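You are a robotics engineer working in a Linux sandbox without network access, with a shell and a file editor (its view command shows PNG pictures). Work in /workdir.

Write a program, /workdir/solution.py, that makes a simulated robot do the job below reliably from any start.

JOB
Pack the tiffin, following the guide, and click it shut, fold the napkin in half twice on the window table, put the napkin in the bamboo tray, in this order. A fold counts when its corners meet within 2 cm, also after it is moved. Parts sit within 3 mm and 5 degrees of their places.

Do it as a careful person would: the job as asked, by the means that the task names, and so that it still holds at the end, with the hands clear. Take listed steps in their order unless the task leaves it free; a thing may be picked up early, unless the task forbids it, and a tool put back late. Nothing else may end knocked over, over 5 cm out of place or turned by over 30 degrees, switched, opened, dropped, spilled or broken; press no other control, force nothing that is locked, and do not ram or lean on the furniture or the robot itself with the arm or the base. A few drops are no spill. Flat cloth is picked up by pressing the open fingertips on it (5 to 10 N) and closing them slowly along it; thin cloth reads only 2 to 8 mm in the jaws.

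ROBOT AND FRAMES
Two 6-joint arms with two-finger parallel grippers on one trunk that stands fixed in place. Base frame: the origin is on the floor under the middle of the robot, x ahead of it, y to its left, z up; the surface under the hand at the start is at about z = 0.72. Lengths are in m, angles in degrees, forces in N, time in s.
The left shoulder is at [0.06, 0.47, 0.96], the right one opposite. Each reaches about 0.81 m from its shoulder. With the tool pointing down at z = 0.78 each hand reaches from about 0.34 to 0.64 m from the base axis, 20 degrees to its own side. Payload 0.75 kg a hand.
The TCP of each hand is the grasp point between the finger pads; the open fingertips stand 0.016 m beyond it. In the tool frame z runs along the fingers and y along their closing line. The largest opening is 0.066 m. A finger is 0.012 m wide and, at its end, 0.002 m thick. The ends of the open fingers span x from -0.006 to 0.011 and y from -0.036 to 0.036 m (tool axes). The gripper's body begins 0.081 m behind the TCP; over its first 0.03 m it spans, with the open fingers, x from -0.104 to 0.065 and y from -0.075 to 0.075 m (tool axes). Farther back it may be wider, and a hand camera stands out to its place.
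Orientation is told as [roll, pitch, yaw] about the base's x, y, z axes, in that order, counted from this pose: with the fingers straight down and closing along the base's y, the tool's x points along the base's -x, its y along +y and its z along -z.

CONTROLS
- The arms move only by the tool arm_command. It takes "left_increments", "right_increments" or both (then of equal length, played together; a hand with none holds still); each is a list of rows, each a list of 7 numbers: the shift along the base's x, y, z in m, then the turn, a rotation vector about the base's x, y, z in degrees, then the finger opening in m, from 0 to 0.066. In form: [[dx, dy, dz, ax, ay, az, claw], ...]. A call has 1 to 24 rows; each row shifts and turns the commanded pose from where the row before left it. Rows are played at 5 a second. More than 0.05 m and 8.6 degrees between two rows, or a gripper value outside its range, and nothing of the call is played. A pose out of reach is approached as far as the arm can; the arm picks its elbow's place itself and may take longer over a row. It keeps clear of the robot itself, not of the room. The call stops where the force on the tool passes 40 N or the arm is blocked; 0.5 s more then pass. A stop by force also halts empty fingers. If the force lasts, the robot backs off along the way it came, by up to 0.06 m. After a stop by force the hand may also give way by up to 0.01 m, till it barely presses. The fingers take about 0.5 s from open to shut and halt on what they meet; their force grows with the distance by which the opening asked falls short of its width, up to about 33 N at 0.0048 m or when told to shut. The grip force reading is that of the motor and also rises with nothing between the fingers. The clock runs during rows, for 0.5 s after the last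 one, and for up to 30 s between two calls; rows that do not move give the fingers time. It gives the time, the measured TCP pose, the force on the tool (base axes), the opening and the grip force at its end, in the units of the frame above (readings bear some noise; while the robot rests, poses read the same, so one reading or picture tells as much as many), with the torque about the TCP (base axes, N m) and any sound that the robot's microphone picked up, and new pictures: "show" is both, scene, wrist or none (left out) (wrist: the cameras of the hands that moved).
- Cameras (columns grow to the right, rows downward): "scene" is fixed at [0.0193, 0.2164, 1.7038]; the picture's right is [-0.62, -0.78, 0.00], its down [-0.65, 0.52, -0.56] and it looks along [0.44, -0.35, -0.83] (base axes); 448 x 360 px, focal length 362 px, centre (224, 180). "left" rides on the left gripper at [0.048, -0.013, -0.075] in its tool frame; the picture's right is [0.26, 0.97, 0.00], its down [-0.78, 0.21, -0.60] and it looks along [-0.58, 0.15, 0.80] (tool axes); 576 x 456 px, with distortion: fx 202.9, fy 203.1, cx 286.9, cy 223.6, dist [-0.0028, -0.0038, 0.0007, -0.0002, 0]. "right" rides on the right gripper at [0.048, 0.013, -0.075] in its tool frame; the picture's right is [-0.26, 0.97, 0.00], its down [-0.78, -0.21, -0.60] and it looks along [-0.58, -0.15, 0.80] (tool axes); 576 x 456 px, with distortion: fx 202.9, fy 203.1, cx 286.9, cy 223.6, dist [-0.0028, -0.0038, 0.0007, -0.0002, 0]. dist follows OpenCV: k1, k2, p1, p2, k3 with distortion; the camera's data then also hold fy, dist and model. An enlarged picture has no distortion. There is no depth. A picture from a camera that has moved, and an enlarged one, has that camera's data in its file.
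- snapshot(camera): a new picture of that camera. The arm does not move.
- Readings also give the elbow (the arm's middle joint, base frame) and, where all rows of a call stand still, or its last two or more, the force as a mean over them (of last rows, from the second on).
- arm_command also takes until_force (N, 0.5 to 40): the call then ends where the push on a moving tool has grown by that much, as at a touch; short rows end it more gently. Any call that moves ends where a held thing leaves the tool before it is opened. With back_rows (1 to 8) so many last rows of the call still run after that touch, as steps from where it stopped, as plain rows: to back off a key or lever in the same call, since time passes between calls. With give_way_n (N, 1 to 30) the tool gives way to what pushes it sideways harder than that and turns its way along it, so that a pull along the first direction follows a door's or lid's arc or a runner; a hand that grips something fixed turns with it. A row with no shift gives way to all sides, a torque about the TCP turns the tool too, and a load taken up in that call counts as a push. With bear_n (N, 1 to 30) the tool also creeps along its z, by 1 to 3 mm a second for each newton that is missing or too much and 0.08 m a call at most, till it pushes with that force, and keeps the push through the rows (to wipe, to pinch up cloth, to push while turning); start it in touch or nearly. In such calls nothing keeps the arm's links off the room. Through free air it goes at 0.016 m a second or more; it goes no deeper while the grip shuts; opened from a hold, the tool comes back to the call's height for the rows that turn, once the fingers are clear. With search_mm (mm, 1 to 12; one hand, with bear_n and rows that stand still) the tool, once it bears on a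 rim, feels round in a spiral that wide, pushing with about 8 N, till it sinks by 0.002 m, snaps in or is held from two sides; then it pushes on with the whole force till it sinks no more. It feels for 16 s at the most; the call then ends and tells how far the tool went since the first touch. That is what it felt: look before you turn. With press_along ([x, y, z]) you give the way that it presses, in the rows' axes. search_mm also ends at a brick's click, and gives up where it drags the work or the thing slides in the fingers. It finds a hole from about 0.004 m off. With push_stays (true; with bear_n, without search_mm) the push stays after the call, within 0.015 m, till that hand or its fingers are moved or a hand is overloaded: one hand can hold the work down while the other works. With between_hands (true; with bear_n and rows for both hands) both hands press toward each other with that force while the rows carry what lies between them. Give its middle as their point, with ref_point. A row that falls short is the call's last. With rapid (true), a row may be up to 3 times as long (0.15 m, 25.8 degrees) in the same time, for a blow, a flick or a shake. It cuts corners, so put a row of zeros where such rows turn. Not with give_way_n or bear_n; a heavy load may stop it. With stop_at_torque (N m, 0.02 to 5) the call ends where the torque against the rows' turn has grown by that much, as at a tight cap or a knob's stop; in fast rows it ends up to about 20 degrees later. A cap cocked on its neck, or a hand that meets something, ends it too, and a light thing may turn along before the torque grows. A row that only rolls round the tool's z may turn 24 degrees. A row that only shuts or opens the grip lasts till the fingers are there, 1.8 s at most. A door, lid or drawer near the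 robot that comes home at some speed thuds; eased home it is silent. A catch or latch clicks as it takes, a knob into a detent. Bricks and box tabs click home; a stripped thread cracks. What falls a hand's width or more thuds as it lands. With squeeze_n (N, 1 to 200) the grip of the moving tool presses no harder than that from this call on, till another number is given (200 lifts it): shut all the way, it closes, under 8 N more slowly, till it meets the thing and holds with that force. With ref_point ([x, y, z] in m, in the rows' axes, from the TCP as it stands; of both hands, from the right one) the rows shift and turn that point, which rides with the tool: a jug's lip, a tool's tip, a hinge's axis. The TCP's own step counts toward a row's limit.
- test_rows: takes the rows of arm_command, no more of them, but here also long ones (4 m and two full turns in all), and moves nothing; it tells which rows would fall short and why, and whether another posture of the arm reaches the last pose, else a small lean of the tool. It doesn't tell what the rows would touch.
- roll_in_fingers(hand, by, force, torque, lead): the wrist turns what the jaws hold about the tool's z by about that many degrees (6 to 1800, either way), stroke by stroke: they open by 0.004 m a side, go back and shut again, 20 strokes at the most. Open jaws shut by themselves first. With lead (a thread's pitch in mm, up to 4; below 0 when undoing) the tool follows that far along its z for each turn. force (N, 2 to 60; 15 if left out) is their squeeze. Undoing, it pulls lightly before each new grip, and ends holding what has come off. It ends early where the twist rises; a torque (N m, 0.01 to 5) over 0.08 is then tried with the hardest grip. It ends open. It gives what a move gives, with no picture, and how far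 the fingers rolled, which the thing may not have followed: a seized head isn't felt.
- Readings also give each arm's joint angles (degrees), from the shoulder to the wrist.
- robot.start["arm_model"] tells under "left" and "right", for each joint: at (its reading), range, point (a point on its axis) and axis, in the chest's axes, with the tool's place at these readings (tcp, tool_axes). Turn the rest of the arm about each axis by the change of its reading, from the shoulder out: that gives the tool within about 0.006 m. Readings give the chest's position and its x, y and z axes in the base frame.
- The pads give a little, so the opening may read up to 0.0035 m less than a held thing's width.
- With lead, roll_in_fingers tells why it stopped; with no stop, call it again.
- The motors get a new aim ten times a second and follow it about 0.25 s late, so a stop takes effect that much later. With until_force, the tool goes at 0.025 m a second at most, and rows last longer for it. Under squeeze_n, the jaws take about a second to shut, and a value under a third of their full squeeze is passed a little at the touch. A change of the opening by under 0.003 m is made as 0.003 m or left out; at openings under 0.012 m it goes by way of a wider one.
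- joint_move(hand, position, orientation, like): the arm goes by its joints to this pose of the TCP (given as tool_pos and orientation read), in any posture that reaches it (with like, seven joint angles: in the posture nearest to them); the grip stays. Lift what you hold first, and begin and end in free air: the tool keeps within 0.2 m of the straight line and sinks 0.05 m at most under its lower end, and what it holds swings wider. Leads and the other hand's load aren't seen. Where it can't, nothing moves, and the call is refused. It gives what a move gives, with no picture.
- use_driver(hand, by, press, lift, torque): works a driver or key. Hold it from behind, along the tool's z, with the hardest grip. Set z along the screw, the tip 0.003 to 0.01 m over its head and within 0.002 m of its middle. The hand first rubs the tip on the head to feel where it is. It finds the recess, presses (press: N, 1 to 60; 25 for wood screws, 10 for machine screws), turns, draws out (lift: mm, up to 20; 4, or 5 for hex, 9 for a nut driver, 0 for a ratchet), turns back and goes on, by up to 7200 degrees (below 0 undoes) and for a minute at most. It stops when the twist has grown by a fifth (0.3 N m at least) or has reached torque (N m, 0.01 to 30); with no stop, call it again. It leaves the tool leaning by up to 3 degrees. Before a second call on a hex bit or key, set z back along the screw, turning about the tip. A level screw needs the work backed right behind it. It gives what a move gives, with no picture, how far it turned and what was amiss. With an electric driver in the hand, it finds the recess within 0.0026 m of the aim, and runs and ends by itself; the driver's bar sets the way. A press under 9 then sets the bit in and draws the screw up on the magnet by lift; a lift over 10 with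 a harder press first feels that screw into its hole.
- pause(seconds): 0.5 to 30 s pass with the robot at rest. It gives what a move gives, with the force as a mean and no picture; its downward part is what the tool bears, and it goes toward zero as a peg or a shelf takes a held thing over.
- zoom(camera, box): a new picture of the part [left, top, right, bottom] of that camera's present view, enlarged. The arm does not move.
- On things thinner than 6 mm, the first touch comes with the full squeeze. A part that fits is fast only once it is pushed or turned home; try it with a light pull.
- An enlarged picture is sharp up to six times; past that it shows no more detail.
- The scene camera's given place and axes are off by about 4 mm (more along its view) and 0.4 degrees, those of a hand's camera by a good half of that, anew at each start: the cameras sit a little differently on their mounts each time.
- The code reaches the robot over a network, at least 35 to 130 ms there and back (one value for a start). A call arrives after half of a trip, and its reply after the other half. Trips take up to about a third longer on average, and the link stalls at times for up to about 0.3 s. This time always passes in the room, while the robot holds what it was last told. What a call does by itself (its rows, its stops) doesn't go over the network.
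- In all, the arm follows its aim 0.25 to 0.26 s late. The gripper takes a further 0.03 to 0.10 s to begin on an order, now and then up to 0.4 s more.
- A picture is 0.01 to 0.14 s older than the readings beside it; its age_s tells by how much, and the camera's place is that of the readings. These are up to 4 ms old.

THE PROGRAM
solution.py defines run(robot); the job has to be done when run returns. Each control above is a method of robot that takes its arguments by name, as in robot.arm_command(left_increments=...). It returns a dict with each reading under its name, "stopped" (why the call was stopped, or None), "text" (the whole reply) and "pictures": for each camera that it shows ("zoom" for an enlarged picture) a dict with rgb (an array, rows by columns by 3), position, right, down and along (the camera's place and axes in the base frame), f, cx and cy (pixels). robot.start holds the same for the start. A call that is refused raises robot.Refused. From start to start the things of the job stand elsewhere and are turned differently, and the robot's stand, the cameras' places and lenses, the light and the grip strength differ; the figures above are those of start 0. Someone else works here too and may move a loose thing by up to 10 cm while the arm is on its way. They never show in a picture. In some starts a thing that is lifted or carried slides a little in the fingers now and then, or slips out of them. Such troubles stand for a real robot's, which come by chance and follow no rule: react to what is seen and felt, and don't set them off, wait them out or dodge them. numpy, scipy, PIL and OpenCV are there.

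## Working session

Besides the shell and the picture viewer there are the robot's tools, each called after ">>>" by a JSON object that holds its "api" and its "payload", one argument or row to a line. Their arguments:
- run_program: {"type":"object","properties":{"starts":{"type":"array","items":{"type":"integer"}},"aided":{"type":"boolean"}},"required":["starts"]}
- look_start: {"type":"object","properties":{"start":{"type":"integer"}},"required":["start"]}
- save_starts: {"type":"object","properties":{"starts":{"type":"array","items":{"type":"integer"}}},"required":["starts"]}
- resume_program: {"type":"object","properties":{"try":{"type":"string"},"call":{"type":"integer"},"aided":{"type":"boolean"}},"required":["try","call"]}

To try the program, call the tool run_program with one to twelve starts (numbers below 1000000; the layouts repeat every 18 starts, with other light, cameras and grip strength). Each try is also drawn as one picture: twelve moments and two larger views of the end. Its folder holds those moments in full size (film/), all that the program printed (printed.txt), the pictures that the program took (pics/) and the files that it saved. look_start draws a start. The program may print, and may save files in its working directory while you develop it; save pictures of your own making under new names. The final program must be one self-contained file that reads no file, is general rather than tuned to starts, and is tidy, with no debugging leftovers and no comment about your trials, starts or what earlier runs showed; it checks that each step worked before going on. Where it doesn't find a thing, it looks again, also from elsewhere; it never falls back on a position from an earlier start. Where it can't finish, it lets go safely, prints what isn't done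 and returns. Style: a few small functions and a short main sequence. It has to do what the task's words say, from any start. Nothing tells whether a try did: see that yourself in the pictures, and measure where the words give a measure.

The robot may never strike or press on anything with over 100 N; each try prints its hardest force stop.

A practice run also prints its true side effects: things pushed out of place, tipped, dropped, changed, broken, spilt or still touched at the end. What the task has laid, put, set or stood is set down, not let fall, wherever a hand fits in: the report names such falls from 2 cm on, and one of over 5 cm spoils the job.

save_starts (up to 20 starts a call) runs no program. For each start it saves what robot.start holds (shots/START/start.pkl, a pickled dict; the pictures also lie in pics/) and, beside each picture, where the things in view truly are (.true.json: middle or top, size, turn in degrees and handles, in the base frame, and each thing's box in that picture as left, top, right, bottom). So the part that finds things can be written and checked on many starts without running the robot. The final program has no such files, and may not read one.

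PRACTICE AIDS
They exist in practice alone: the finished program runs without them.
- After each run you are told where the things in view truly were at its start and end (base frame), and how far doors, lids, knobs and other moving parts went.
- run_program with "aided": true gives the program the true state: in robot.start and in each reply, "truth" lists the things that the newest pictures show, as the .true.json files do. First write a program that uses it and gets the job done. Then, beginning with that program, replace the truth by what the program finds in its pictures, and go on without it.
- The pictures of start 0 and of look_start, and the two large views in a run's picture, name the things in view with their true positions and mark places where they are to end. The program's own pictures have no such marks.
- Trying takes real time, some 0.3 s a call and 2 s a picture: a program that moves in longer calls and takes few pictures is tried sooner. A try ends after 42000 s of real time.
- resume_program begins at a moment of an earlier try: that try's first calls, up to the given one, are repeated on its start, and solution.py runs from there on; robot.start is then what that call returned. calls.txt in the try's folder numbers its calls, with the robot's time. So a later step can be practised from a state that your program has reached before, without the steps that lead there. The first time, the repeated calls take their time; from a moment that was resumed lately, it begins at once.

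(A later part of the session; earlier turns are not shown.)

```bash
cd /workdir
python3 - <<'E'
s=open('src/70_napkin.py').read()
i=s.index('def squeeze(')
s=s[:i].replace('''INSET = 0.014                  # how far from a side edge a corner is pinched
BARE = 0.007                   # how far outside the cloth the shoving finger starts
''','''BARE = 0.010                   # how far outside the cloth the shoving finger starts
NEAREST = 0.250                # the robot's body keeps the fingers from a cloth's edge nearer than this
''')+'''def survey(left, right, table_edge):
    """With both arms out of the way: the napkin's middle, its two sides and its turn."""
    settle({left: left.reaching(at((0.30, 0.50), 0.92), 0.0), right: right.reaching(at((0.36, -0.28), 0.97), 0.0)}, 0.05)
    centre = at((table_edge + 0.22, 0.10), TABLE_Z)
    box = Cloth([overview(left.robot, centre, 0.33)], centre, 0.33).box()
    DEBUG("survey %s" % (box,))
    return box


def slide_napkin(arm, middle, shift):
    """Press the open fingertips on the napkin and draw it along the table."""
    arm.opening = OPEN
    pos, rot = arm.reaching(middle + 0.08 * unit(shift) + 0.02 * UP, wrap(bearing(shift), np.pi))
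    arm.move(pos + 0.06 * UP, rot)
    arm.move(pos, rot, within=0.004)
    count = int(np.linalg.norm(shift) / 0.008) + 1
    play({arm: [[0] * 6 + [OPEN]] * 8 + [[*shift / count, 0, 0, 0, OPEN]] * count}, bear_n=3, press_along=-UP)
    settle({arm: (arm.pos + 0.08 * UP, arm.rot)}, 0.01)


def squeeze(hands, inward, opening, force, tilts):
    """Press the fingertips down and change the opening while each hand's inner finger stays put.

    The hands tilt from the first of two angles to the second, so that the outer finger stays down.
    Returns where the inner fingers came to bear.
    """
    press, axis, pins = dict(bear_n=force, press_along=-UP), np.cross(inward, UP), {}
    for _ in range(4):
        play({arm: [[0] * 6 + [arm.opening]] * 8 for arm in hands}, **press)
        pins = pins or {arm: arm.tip + inward * arm.width / 2 for arm in hands}
        print("   pressed", [(arm.tip.round(4), np.degrees(arm.rot[:, 2] @ inward).round(1)) for arm in hands])
        rows = {}
        for arm in hands:
            widths = np.r_[arm.opening, np.linspace(arm.opening, opening, 11)]
            angles = np.r_[0, np.interp(np.linspace(0, 1, 11) ** 2, (0, 1), tilts) - arm.rot[:, 2] @ inward]
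            places = [-inward * w / 2 - turn(a * axis) @ arm.rot @ TIP for w, a in zip(widths, angles)]
            rows[arm] = np.c_[np.diff(places, axis=0), np.outer(np.degrees(np.diff(angles)), axis), widths[1:]].tolist()
            rows[arm] += [[0] * 6 + [opening]] * 3
        stopped = play(rows, **press)["stopped"]
        for arm in hands:
            arm.opening = arm.width if stopped and arm.width > 0.008 else opening
        if not stopped:
            break
    print("   shut", [(arm.tip.round(4), np.degrees(arm.rot[:, 2] @ inward).round(1), arm.width) for arm in hands])
    return pins


def pinch(edges, inward, pose, depth):
    """Take all layers at points of an edge: one finger pins them, the other shoves them up against it.

    pose(arm, tip) gives a hand's pose. Returns where the cloth was pinned.
    """
    goals = {}
    for arm, edge in edges.items():
        arm.opening = depth + BARE
        middle = edge + inward * (depth - arm.opening / 2) + 0.018 * UP
        goals[arm] = tip_pose(middle, turn(0.04 * np.cross(inward, UP)) @ pose(arm, middle)[1])
    settle(goals)
    pins = squeeze(edges, inward, 0.0, 7, (0.045, 0.09))
    settle({arm: (arm.pos + 0.02 * UP, arm.rot) for arm in edges}, 0.006)
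    DEBUG("pinched")
    return pins


def lay_off(hands, inward):
    """Let pinched cloth go where the fingers are, and smooth out what they had gathered."""
    squeeze(hands, inward, 0.06, 2, (0.0, 0.0))
    settle({arm: (arm.pos + 0.04 * UP, arm.rot) for arm in hands}, 0.006)
    DEBUG("let go")
    for arm in hands:
        arm.opening = 0.006
    settle({arm: (arm.pos + 0.03 * inward, arm.rot) for arm in hands}, 0.004)
    settle({arm: (arm.pos - 0.025 * UP, arm.rot) for arm in hands}, 0.01)
    squeeze(hands, inward, 0.06, 2, (0.0, 0.0))
    settle({arm: (arm.pos + 0.07 * UP, arm.rot) for arm in hands}, 0.01)
    DEBUG("smoothed")


def find_corners(guesses, inward):
    """The corners at one end of the napkin, each as the hand above it sees it; and what that hand sees."""
    across, found = np.cross(UP, inward), {}
    for (arm, guess), sign in zip(guesses.items(), (1, -1)):
        cloth = Cloth([look(arm)], guess)
        found[arm] = cloth.corner(guess, inward, -sign * across), cloth
        print("corner", arm.side, guess.round(3), found[arm][0])
        if found[arm][0] is None:
            raise Trouble("a corner of the napkin is not in sight")
    return found


def take_corners(guesses, inward, pose, depth, inset):
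    """Pinch the two corners of one end, left and right. Returns each hand's hold, inward and leftward of its corner."""
    across, goals = np.cross(UP, inward), {}
    for arm, guess in guesses.items():
        arm.opening = depth + BARE
        tip = guess + inward * depth / 2 + 0.065 * UP
        goals[arm] = pose(arm, tip - 0.02 * at(pose(arm, tip)[1][:, 0], 0))
    settle({arm: (pos + 0.05 * UP, rot) for arm, (pos, rot) in goals.items()}, 0.05)
    settle(goals, 0.01)
    found = find_corners(guesses, inward)
    edges = {arm: cloth.edge(corner - sign * inset * across, inward) for (arm, (corner, cloth)), sign in zip(found.items(), (1, -1))}
    pins = pinch(edges, inward, pose, depth)
    return {arm: np.array([inward, across]) @ (pins[arm] - found[arm][0]) for arm in guesses}


def fold(holds, pose, bottom, back):
    """Hang the napkin up, lay it down from `bottom` along `back`, and bring the held corners onto the lower ones.

    pose(arm, tip, angle) gives a hand's pose while the napkin runs toward that bearing.
    """
    left, right = holds
    span, depth = gap(left.tip, right.tip) - 0.004, np.mean([hold[0] for hold in holds.values()])
    start, first, hanging = at(left.tip + right.tip, 2 * TABLE_Z) / 2, bearing(left.tip - right.tip) - np.pi / 2, NAPKIN - depth
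    print("holds", list(holds.values()), span)

    def carry(places):
        sweep({arm: [pose(arm, middle + sign * span / 2 * heading(angle + np.pi / 2), angle) for middle, angle in places]
               for arm, sign in ((left, 1), (right, -1))})

    def over(along, height):
        return bottom + back * along + UP * height, bearing(back)

    top = start + 0.07 * heading(first) + (hanging + 0.025) * UP
    carry([(start + 0.025 * heading(first) + 0.08 * UP, first)]
          + [(top + (over(-0.015, hanging + 0.025)[0] - top) * k, first + (bearing(back) - first) * k) for k in np.linspace(0, 1, 6)])
    DEBUG("hang")
    carry([over(0.02, hanging - 0.012), over(0.08, hanging - 0.07), over(0.15, hanging - 0.13)])
    DEBUG("laid")
    carry([over(0.125, hanging - 0.135), over(depth + 0.042, 0.055)])
    found = find_corners({arm: at(arm.tip, TABLE_Z) - back * (depth + 0.042) - np.cross(UP, back) * holds[arm][1] for arm in holds}, back)
    across = unit(found[left][0] - found[right][0])
    back = np.cross(across, UP)
    spots = {arm: found[arm][0] + holds[arm] @ [back, across] for arm in holds}
    sweep({arm: [pose(arm, spots[arm] + 0.012 * back + 0.03 * UP, bearing(back))] for arm in holds})
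    settle({arm: pose(arm, spots[arm] + 0.018 * UP, bearing(back)) for arm in holds})
    DEBUG("down")
    lay_off(holds, back)


def near_corners(left, right, box):
    """The two corners of a rectangle's near end, by the hand that takes each; and the way inward."""
    middle, sides, angle = box
    end = middle - heading(angle) * sides[0] / 2
    return {arm: end + sign * heading(angle + np.pi / 2) * sides[1] / 2 for arm, sign in ((left, 1), (right, -1))}, heading(angle)


def first_fold(left, right, box, table_edge):
    """Take the near corners, turn the hanging napkin to the right and fold it there."""
    def pose(arm, tip, angle=box[2]):
        low = tip[2] < TABLE_Z + 0.04
        return arm.reaching(tip, angle + np.pi / 2, angle + np.pi / 2 if low else None)

    holds = take_corners(*near_corners(left, right, box), pose, 0.028, 0.014)
    fold(holds, pose, at((max(NEAREST, table_edge) + 0.022 + NAPKIN / 2, 0.085), TABLE_Z), heading(-np.pi / 2))


def second_fold(left, right, box, table_edge):
    """Take the near end of the half napkin, hands leaning apart, and fold it where it lies."""
    def pose(arm, tip, angle=box[2]):
        quarter = np.pi / 2 if arm is left else -np.pi / 2
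        return arm.reaching(tip, angle + quarter, angle - quarter, 0.3)

    holds = take_corners(*near_corners(left, right, box), pose, 0.048, 0.022)
    fold(holds, pose, at((max(NEAREST, table_edge) + 0.025, 0.0), TABLE_Z), heading(0))


def carry_to_tray(arm, box, tray):
    """Pinch the folded napkin at its last crease and draw it into the tray."""
    middle, sides, angle = box
    inward, depth = -heading(angle), 0.048

    def pose(arm, tip, angle=angle):
        return arm.reaching(tip, angle + np.pi / 2, angle + np.pi / 2)

    guess = middle - inward * sides[0] / 2
    arm.opening = depth + BARE
    settle({arm: pose(arm, guess + inward * depth / 2 + 0.04 * heading(angle + np.pi / 2) + 0.1 * UP)}, 0.01)
    middle, sides, _ = Cloth([look(arm)], middle).box()
    print("quarter", middle, sides)
    pinch({arm: middle - inward * sides[0] / 2}, inward, pose, depth)
    ahead, hanging = heading(tray[2]), sides[0] - depth
    near = at(tray, TRAY_FLOOR) - ahead * sides[0] / 2
    sweep({arm: [pose(arm, arm.tip + 0.03 * inward + 0.06 * UP), pose(arm, arm.tip + 0.04 * inward + 0.15 * UP)]})
    DEBUG("lifted")
    sweep({arm: [pose(arm, near + along * ahead + height * UP, tray[2]) for along, height in ((0.0, 0.15), (0.0, hanging + 0.03))]})
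    DEBUG("over tray")
    sweep({arm: [pose(arm, near + along * ahead + height * UP, tray[2]) for along, height in ((0.02, hanging - 0.005), (hanging - 0.01, 0.025))]}, 0.012)
    settle({arm: pose(arm, near + hanging * ahead + 0.016 * UP, tray[2])})
    DEBUG("in tray")
    lay_off([arm], -ahead)
'''
open('src/70_napkin.py','w').write(s)
s=open('src/20_arm.py').read()
s+='''

def settle(goals, within=0.002):
    """Bring one hand, or both, to rest at poses."""
    for _ in range(5):
        sweep({arm: [goal] for arm, goal in goals.items()})
        if all(np.linalg.norm(arm.pos - pos) < within for arm, (pos, _) in goals.items()):
            break
'''
open('src/20_arm.py','w').write(s)
s=open('src/30_view.py').read()
s=s.replace('''def sample(image''','''def overview(robot, centre, half):
    """An enlarged view from the scene camera of what lies this near to a point."""
    scene = View(robot.start["pictures"]["scene"])
    pixels = scene.project(centre + half * np.array([heading(a) for a in np.arange(8) * np.pi / 4]))
    size = scene.rgb.shape[1::-1]
    box = [*np.clip(pixels.min(0), 0, size), *np.clip(pixels.max(0), 0, size)]
    return View(robot.zoom(camera="scene", box=[float(side) for side in box])["pictures"]["zoom"])


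def sample(image''')
open('src/30_view.py','w').write(s)
s=open('src/10_head.py').read()
s=s.replace('TABLE_Z, BOARD_Z = 0.720, 0.729','TABLE_Z, BOARD_Z, TRAY_FLOOR = 0.720, 0.729, 0.733')
open('src/10_head.py','w').write(s)
s=open('src/70_napkin.py').read().replace('press_along=-UP','press_along=[0, 0, -1]')
open('src/70_napkin.py','w').write(s)
E
cat > t8.py <<'E'
def napkin_steps(d,steps):
    L,R=d.L,d.R; edge=d.board[0]-.22; d.n=0
    def dbg(tag):
        r=d.scene(P(.4,-.03,.76),.3); cv2.imwrite('z_%02d_%s.png'%(d.n,tag.split()[0]),r['pictures']['zoom']['rgb'][...,::-1]); d.n+=1; shot(d,tag,False)
    globals()['DEBUG']=dbg
    box=survey(L,R,edge)
    if 1 in steps:
        c,_=near_corners(L,R,box); limit=max(NEAREST,edge+.015); x=min(p[0] for p in c.values())
        if x<limit+.008 or gap(c[R],R.shoulder)>.62:
            slide_napkin(L,box[0],P(limit+.03-x,-c[R][1],0)); box=survey(L,R,edge)
        first_fold(L,R,box,edge); box=survey(L,R,edge); print('CALL fold1 done',R.reply['t'])
    if 2 in steps: second_fold(L,R,box,edge); box=survey(L,R,edge); print('CALL fold2 done',R.reply['t'])
    if 3 in steps:
        t=d.true('bamboo tray')[0]; carry_to_tray(R,box,np.r_[mine(d,t['centre'])[:2],wrap(D(t['yaw']),np.pi/2)]); survey(L,R,edge)
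def run(robot):
    d=Dev(robot); L,R=d.L,d.R; hook(d)
    try:
        L.move(P(.3,.2,.95)); d.calib(); R.move(P(.3,-.45,.95),hand_pose(0)); calibL(d)
        napkin_steps(d,[1,2,3])
    finally: d.save()
E
sed -i "s/^def nap(d,tag=''):/def nap(d,tag=''):\n    if not d.true('napkin'): return/" t_common.py
cat t_common.py t8.py > t.py && ./build.sh t.py
cat > a.py <<'E'
exec(open('off.py').read())
ims=[]
for s in range(18):
    s0=pickle.load(open(f'shots/{s}/start.pkl','rb')); v=View(s0['pictures']['scene']); c=P(.45,.1,.72)
    C=Cloth([v],c,.33); ims.append(showcloth(v,c,.33))
mont(ims,cols=6,w=260)
E
python3 a.py
```

```text
(no output)
```

View /workdir/v/a.png

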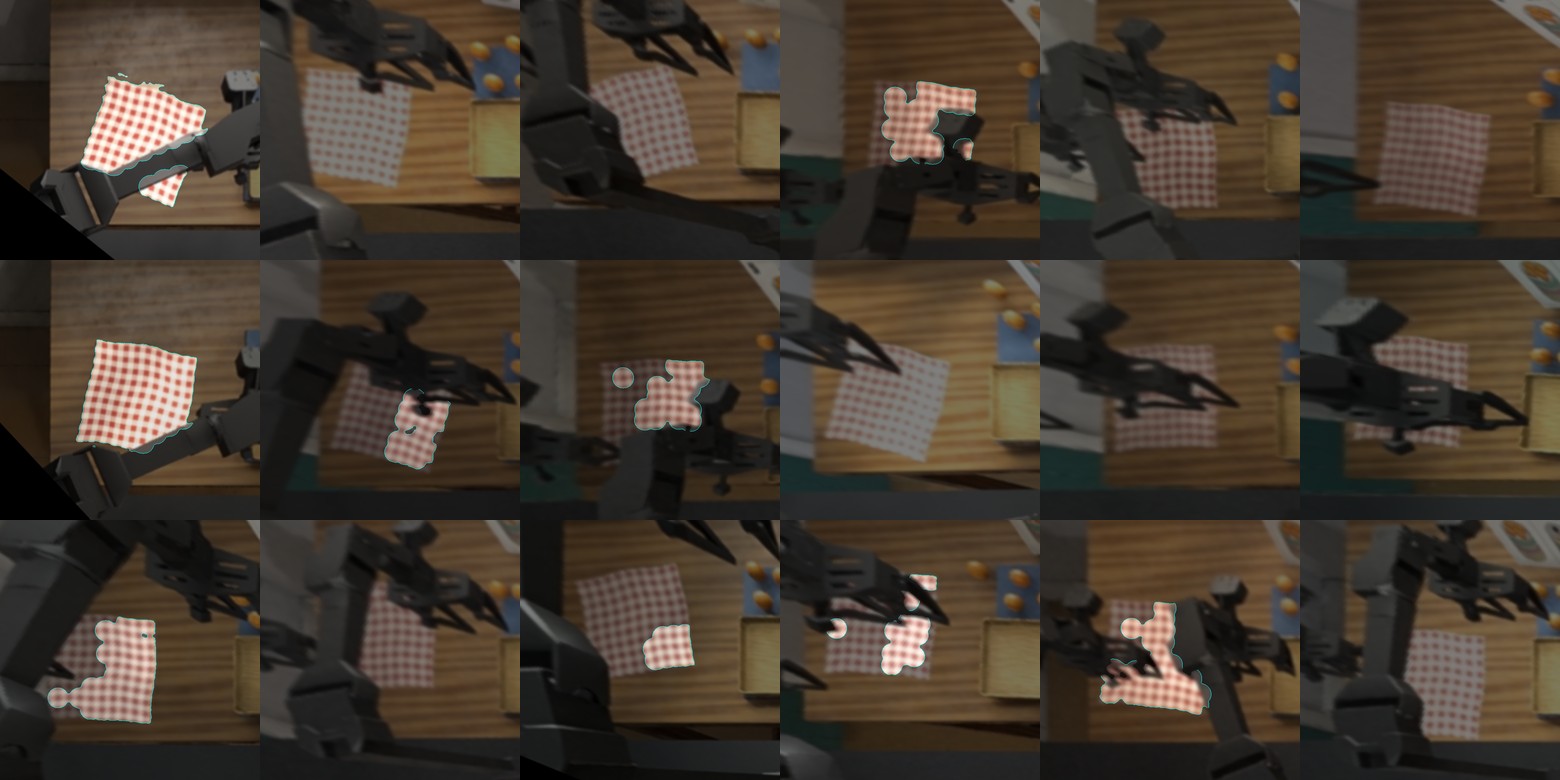

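>>> {"api": "run_program", "payload": {
  "starts": [5,14],
  "aided": true
}}

```text
start 5: the program crashed; ended at 109 s after 72 calls; force stops 0; side effects: none; picture: runs/028_start5/film.png
truly, at the start (base frame, m): yellow rice tin middle [0.549, -0.444, 0.752], turned -105.0 degrees; roti roll middle [0.294, -0.465, 0.739], turned 0.0 degrees; roti roll middle [0.353, -0.445, 0.739], turned -95.0 degrees; roti roll middle [0.414, -0.465, 0.739], turned 0.0 degrees; laddoo sweet middle [0.514, -0.217, 0.747], turned 164.0 degrees; laddoo sweet middle [0.501, -0.33, 0.747], turned -90.0 degrees; laddoo sweet middle [0.569, -0.255, 0.747], turned -90.0 degrees; laddoo sweet middle [0.599, -0.312, 0.747], turned -76.0 degrees; red tiffin tin middle [0.335, -0.602, 0.752], turned -90.0 degrees; green tiffin tin middle [0.42, -0.728, 0.755], turned -90.0 degrees; tiffin lid middle [0.52, -0.615, 0.744], turned -90.0 degrees; napkin middle [0.371, 0.098, 0.72], its own corners [[0.254, 0.249, 0.721], [0.221, -0.009, 0.721], [0.481, -0.046, 0.721], [0.514, 0.212, 0.722]], 100% lying open; window table top [0.605, -0.45, 0.72], turned -90.0 degrees; tray top [0.367, -0.292, 0.733], turned -90.0 degrees; bamboo tray middle [0.367, -0.292, 0.739], turned -90.0 degrees; blue board middle [0.435, -0.49, 0.724], turned -90.0 degrees
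truly, at the end (base frame, m): yellow rice tin middle [0.549, -0.444, 0.752], turned -105.0 degrees; roti roll middle [0.294, -0.465, 0.739], turned 0.0 degrees; roti roll middle [0.353, -0.445, 0.739], turned -95.0 degrees; roti roll middle [0.414, -0.465, 0.739], turned 0.0 degrees; laddoo sweet middle [0.514, -0.217, 0.747], turned 164.0 degrees; laddoo sweet middle [0.501, -0.33, 0.747], turned -90.0 degrees; laddoo sweet middle [0.569, -0.255, 0.747], turned -90.0 degrees; laddoo sweet middle [0.599, -0.312, 0.747], turned -76.0 degrees; red tiffin tin middle [0.335, -0.602, 0.752], turned -90.0 degrees; green tiffin tin middle [0.42, -0.728, 0.755], turned -90.0 degrees; tiffin lid middle [0.52, -0.615, 0.744], turned -90.0 degrees; napkin middle [0.401, 0.019, 0.723], its own corners [[0.535, 0.057, 0.737], [0.294, 0.085, 0.725], [0.279, 0.095, 0.721], [0.536, 0.067, 0.721]], 53% lying open; window table top [0.605, -0.45, 0.72], turned -90.0 degrees; tray top [0.367, -0.292, 0.733], turned -90.0 degrees; bamboo tray middle [0.367, -0.292, 0.739], turned -90.0 degrees
 L [509. -61. 822.] 0.0018 R [293. -68. 813.] 0.0022 
   nap  [[524, 8, 789], [271, 9, 776], [274, 93, 721], [533, 77, 721]] 0.789 0.57
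corner left [0.53  0.082 0.72 ] [0.536 0.081 0.72 ]
   nap  [[524, 8, 789], [271, 9, 775], [274, 93, 721], [533, 77, 721]] 0.789 0.57
corner right [0.277 0.081 0.72 ] [0.281 0.09  0.72 ]
   nap down [[528, 46, 746], [275, 59, 740], [274, 93, 721], [533, 77, 721]] 0.752 0.53
     L [516.  51. 736.] 0.0019 R [300.  59. 737.] 0.0022 
   pressed [(array([0.518, 0.049, 0.733]), np.float64(1.0)), (array([0.301, 0.062, 0.736]), np.float64(-0.7))]
  !! t=106.3 ['right hand out of reach, approached as far as the arm can: row 6 (row 6: joint 2 at its end (1 is at the shoulder); short by 0.002 m and 0.0 degrees)']
   shut [(array([0.523, 0.066, 0.723]), np.float64(-0.1), 0.0304), (array([0.29 , 0.076, 0.727]), np.float64(0.0), 0.0299)]
   nap let go [[535, 57, 737], [294, 85, 725], [279, 95, 721], [536, 67, 721]] 0.737 0.53
     L [522.  67. 758.] 0.0605 R [291.  77. 768.] 0.0598 
Traceback (most recent call last):
  File "solution.py", line 910, in run
    napkin_steps(d,[1,2,3])
    ~~~~~~~~~~~~^^^^^^^^^^^
  File "solution.py", line 902, in napkin_steps
    first_fold(L,R,box,edge); box=survey(L,R,edge); print('CALL fold1 done',R.reply['t'])
    ~~~~~~~~~~^^^^^^^^^^^^^^
  File "solution.py", line 788, in first_fold
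    fold(holds, pose, at((max(NEAREST, table_edge) + 0.022 + NAPKIN / 2, 0.085), TABLE_Z), heading(-np.pi / 2))
    ~~~~^^^^^^^^^^^^^^^^^^^^^^^^^^^^^^^^^^^^^^^^^^^^^^^^^^^^^^^^^^^^^^^^^^^^^^^^^^^^^^^^^^^^^^^^^^^^^^^^^^^^^^^
  File "solution.py", line 771, in fold
    lay_off(holds, back)
    ~~~~~~~^^^^^^^^^^^^^
  File "solution.py", line 706, in lay_off
    settle({arm: (arm.pos + 0.03 * inward, arm.rot) for arm in hands}, 0.004)
    ~~~~~~^^^^^^^^^^^^^^^^^^^^^^^^^^^^^^^^^^^^^^^^^^^^^^^^^^^^^^^^^^^^^^^^^^^
  File "solution.py", line 251, in settle
    sweep({arm: [goal] for arm, goal in goals.items()})
    ~~~~~^^^^^^^^^^^^^^^^^^^^^^^^^^^^^^^^^^^^^^^^^^^^^^
  File "solution.py", line 245, in sweep
    return follow(poses)
  File "solution.py", line 228, in follow
    raise Trouble(f"the {arm.side} arm cannot reach {np.round(way[-1][0], 3)}")
<run_path>.Trouble: the left arm cannot reach [0.52  0.037 0.775]

start 14: the program crashed; ended at 91 s after 61 calls; force stops 0; side effects: tf napkin is still touched; picture: runs/028_start14/film.png
truly, at the start (base frame, m): yellow rice tin middle [0.58, -0.415, 0.752], turned -90.0 degrees; roti roll middle [0.344, -0.415, 0.739], turned 0.0 degrees; roti roll middle [0.401, -0.389, 0.739], turned -39.0 degrees; roti roll middle [0.464, -0.415, 0.739], turned 0.0 degrees; laddoo sweet middle [0.551, -0.205, 0.747], turned -90.0 degrees; laddoo sweet middle [0.551, -0.28, 0.747], turned -90.0 degrees; laddoo sweet middle [0.622, -0.187, 0.747], turned -172.0 degrees; laddoo sweet middle [0.607, -0.252, 0.747], turned 122.0 degrees; red tiffin tin middle [0.385, -0.552, 0.752], turned -90.0 degrees; green tiffin tin middle [0.47, -0.678, 0.755], turned -90.0 degrees; tiffin lid middle [0.57, -0.565, 0.744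], turned -90.0 degrees; napkin middle [0.516, 0.141, 0.72], its own corners [[0.357, 0.246, 0.721], [0.407, -0.009, 0.721], [0.666, 0.039, 0.721], [0.615, 0.294, 0.722]], 100% lying open; tray top [0.417, -0.242, 0.733], turned -90.0 degrees; blue board middle [0.485, -0.44, 0.724], turned -90.0 degrees; bamboo tray middle [0.417, -0.242, 0.739], turned -90.0 degrees
truly, at the end (base frame, m): yellow rice tin middle [0.58, -0.415, 0.752], turned -90.0 degrees; roti roll middle [0.344, -0.415, 0.739], turned 0.0 degrees; roti roll middle [0.401, -0.389, 0.739], turned -39.0 degrees; roti roll middle [0.464, -0.415, 0.739], turned 0.0 degrees; laddoo sweet middle [0.551, -0.205, 0.747], turned -90.0 degrees; laddoo sweet middle [0.551, -0.28, 0.747], turned -90.0 degrees; laddoo sweet middle [0.622, -0.187, 0.747], turned -172.0 degrees; laddoo sweet middle [0.607, -0.252, 0.747], turned 122.0 degrees; red tiffin tin middle [0.385, -0.552, 0.752], turned -90.0 degrees; green tiffin tin middle [0.47, -0.678, 0.755], turned -90.0 degrees; tiffin lid middle [0.57, -0.565, 0.744], turned -90.0 degrees; napkin middle [0.403, 0.031, 0.722], its own corners [[0.519, 0.072, 0.737], [0.286, 0.093, 0.722], [0.288, 0.112, 0.721], [0.544, 0.068, 0.721]], 53% lying open; tray top [0.417, -0.242, 0.733], turned -90.0 degrees; bamboo tray middle [0.417, -0.242, 0.739], turned -90.0 degrees
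2
     L [533.  98. 970.] 0.002 R [324.  96. 985.] 0.0016 
   nap laid [[528, -64, 822], [293, -69, 812], [309, 101, 721], [565, 58, 721]] 0.827 0.64
     L [527. -64. 810.] 0.002 R [313. -70. 817.] 0.0016 
   nap  [[532, 10, 784], [295, 10, 767], [309, 101, 721], [565, 58, 721]] 0.789 0.57
corner left [0.542 0.083 0.72 ] [0.561 0.067 0.72 ]
   nap  [[532, 10, 784], [295, 10, 767], [309, 101, 721], [565, 58, 721]] 0.789 0.57
corner right [0.3  0.08 0.72] [0.315 0.103 0.72 ]
   nap down [[544, 33, 746], [309, 71, 724], [308, 100, 721], [565, 59, 721]] 0.751 0.52
     L [540.  39. 734.] 0.002 R [327.  70. 735.] 0.0016 
   pressed [(array([0.543, 0.037, 0.731]), np.float64(0.7)), (array([0.33 , 0.074, 0.736]), np.float64(-1.1))]
  !! t=91.3 ['right hand out of reach, approached as far as the arm can: row 3 (row 3: joint 2 at its end (1 is at the shoulder); short by 0.002 m and 0.0 degrees)']
   shut [(array([0.554, 0.055, 0.722]), np.float64(-0.7), 0.012), (array([0.306, 0.089, 0.734]), np.float64(-0.8), 0.0116)]
Traceback (most recent call last):
  File "solution.py", line 910, in run
    napkin_steps(d,[1,2,3])
    ~~~~~~~~~~~~^^^^^^^^^^^
  File "solution.py", line 902, in napkin_steps
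    first_fold(L,R,box,edge); box=survey(L,R,edge); print('CALL fold1 done',R.reply['t'])
    ~~~~~~~~~~^^^^^^^^^^^^^^
  File "solution.py", line 788, in first_fold
    fold(holds, pose, at((max(NEAREST, table_edge) + 0.022 + NAPKIN / 2, 0.085), TABLE_Z), heading(-np.pi / 2))
    ~~~~^^^^^^^^^^^^^^^^^^^^^^^^^^^^^^^^^^^^^^^^^^^^^^^^^^^^^^^^^^^^^^^^^^^^^^^^^^^^^^^^^^^^^^^^^^^^^^^^^^^^^^^
  File "solution.py", line 771, in fold
    lay_off(holds, back)
    ~~~~~~~^^^^^^^^^^^^^
  File "solution.py", line 702, in lay_off
    settle({arm: (arm.pos + 0.04 * UP, arm.rot) for arm in hands}, 0.006)
    ~~~~~~^^^^^^^^^^^^^^^^^^^^^^^^^^^^^^^^^^^^^^^^^^^^^^^^^^^^^^^^^^^^^^^
  File "solution.py", line 251, in settle
    sweep({arm: [goal] for arm, goal in goals.items()})
    ~~~~~^^^^^^^^^^^^^^^^^^^^^^^^^^^^^^^^^^^^^^^^^^^^^^
  File "solution.py", line 245, in sweep
    return follow(poses)
  File "solution.py", line 228, in follow
    raise Trouble(f"the {arm.side} arm cannot reach {np.round(way[-1][0], 3)}")
<run_path>.Trouble: the right arm cannot reach [0.305 0.089 0.79 ]
```

```bash
cd /workdir && ls -la . src data && wc -l src/*.py
```

```text
.:
total 13604
drwxr-xr-x 10 agent agent     4096 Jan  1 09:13 .
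drwxr-xr-x 22 root  root      4096 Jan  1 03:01 ..
-rw-r--r--  1 agent agent     2813 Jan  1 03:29 T0.pkl
drwxr-xr-x  2 agent agent     4096 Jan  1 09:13 __pycache__
-rw-r--r--  1 agent agent      237 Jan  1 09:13 a.py
-rw-r--r--  1 agent agent      484 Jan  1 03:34 an1.py
-rw-r--r--  1 agent agent      894 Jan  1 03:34 an2.py
-rw-r--r--  1 agent agent     1676 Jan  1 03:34 an3.py
-rw-r--r--  1 agent agent     1511 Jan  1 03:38 an4.py
-rw-r--r--  1 agent agent     1211 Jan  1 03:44 an5.py
-rw-r--r--  1 agent agent     3111 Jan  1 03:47 an6.py
-rw-r--r--  1 agent agent     1549 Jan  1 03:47 an7.py
-rw-r--r--  1 agent agent     1846 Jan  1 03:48 an8.py
-rwxr-xr-x  1 agent agent      187 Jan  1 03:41 build.sh
drwxr-xr-x  2 agent agent     4096 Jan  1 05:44 data
-rw-r--r--  1 agent agent     2408 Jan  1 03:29 dev.py
-rw-r--r--  1 agent agent     2213 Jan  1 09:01 dry.py
-rw-r--r--  1 agent agent 13653725 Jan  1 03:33 fit0.pkl
-rw-r--r--  1 agent agent     3621 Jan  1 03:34 fit0.py
-rw-r--r--  1 agent agent     1596 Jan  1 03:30 head0.py
-rw-r--r--  1 agent agent     1186 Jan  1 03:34 kin.py
-rw-r--r--  1 agent agent    39244 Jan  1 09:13 lib.py
-rw-r--r--  1 agent agent      701 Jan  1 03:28 mont.py
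-rw-r--r--  1 agent agent     1540 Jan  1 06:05 off.py
drwxr-xr-x  2 agent agent     4096 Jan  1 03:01 pics
-rw-r--r--  1 agent agent      887 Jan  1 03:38 plot.py
drwxr-xr-x 37 agent agent     4096 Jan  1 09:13 runs
drwxr-xr-x 20 agent agent     4096 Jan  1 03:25 shots
-rw-r--r--  1 agent agent    44977 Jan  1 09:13 solution.py
drwxr-xr-x  2 agent agent     4096 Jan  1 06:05 src
drwxr-xr-x  3 agent agent     4096 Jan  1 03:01 start0
-rw-r--r--  1 agent agent     5733 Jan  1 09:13 t.py
-rw-r--r--  1 agent agent     1942 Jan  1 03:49 t1.py
-rw-r--r--  1 agent agent     1781 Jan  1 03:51 t2.py
-rw-r--r--  1 agent agent     2361 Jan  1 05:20 t3.py
-rw-r--r--  1 agent agent      341 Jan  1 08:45 t4.py
-rw-r--r--  1 agent agent     2459 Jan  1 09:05 t5.py
-rw-r--r--  1 agent agent     1829 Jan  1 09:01 t6.py
-rw-r--r--  1 agent agent     1172 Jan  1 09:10 t7.py
-rw-r--r--  1 agent agent     1104 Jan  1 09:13 t8.py
-rw-r--r--  1 agent agent     2228 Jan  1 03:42 t_collect.py
-rw-r--r--  1 agent agent     4629 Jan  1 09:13 t_common.py
-rw-r--r--  1 agent agent     5079 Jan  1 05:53 t_nap.py
drwxr-xr-x  2 agent agent     4096 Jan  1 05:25 v

data:
total 143604
drwxr-xr-x  2 agent agent     4096 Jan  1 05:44 .
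drwxr-xr-x 10 agent agent     4096 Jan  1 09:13 ..
-rw-r--r--  1 agent agent 22318796 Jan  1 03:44 c14.pkl
-rw-r--r--  1 agent agent 23109743 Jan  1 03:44 c2.pkl
-rw-r--r--  1 agent agent 23109898 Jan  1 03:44 c22.pkl
-rw-r--r--  1 agent agent 23109746 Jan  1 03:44 c27.pkl
-rw-r--r--  1 agent agent  9494188 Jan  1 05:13 s12.pkl
-rw-r--r--  1 agent agent  9489304 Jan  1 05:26 s15.pkl
-rw-r--r--  1 agent agent 20566955 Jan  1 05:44 s17.pkl
-rw-r--r--  1 agent agent 15825009 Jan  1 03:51 s9.pkl

src:
total 60
drwxr-xr-x  2 agent agent  4096 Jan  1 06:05 .
drwxr-xr-x 10 agent agent  4096 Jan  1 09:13 ..
-rw-r--r--  1 agent agent  1792 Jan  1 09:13 10_head.py
-rw-r--r--  1 agent agent  8714 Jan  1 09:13 20_arm.py
-rw-r--r--  1 agent agent  7003 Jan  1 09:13 30_view.py
-rw-r--r--  1 agent agent  4742 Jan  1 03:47 40_calib.py
-rw-r--r--  1 agent agent  3568 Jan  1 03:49 50_things.py
-rw-r--r--  1 agent agent 13425 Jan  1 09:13 70_napkin.py
   68 src/10_head.py
  185 src/20_arm.py
  140 src/30_view.py
   93 src/40_calib.py
   73 src/50_things.py
  265 src/70_napkin.py
  824 total
```

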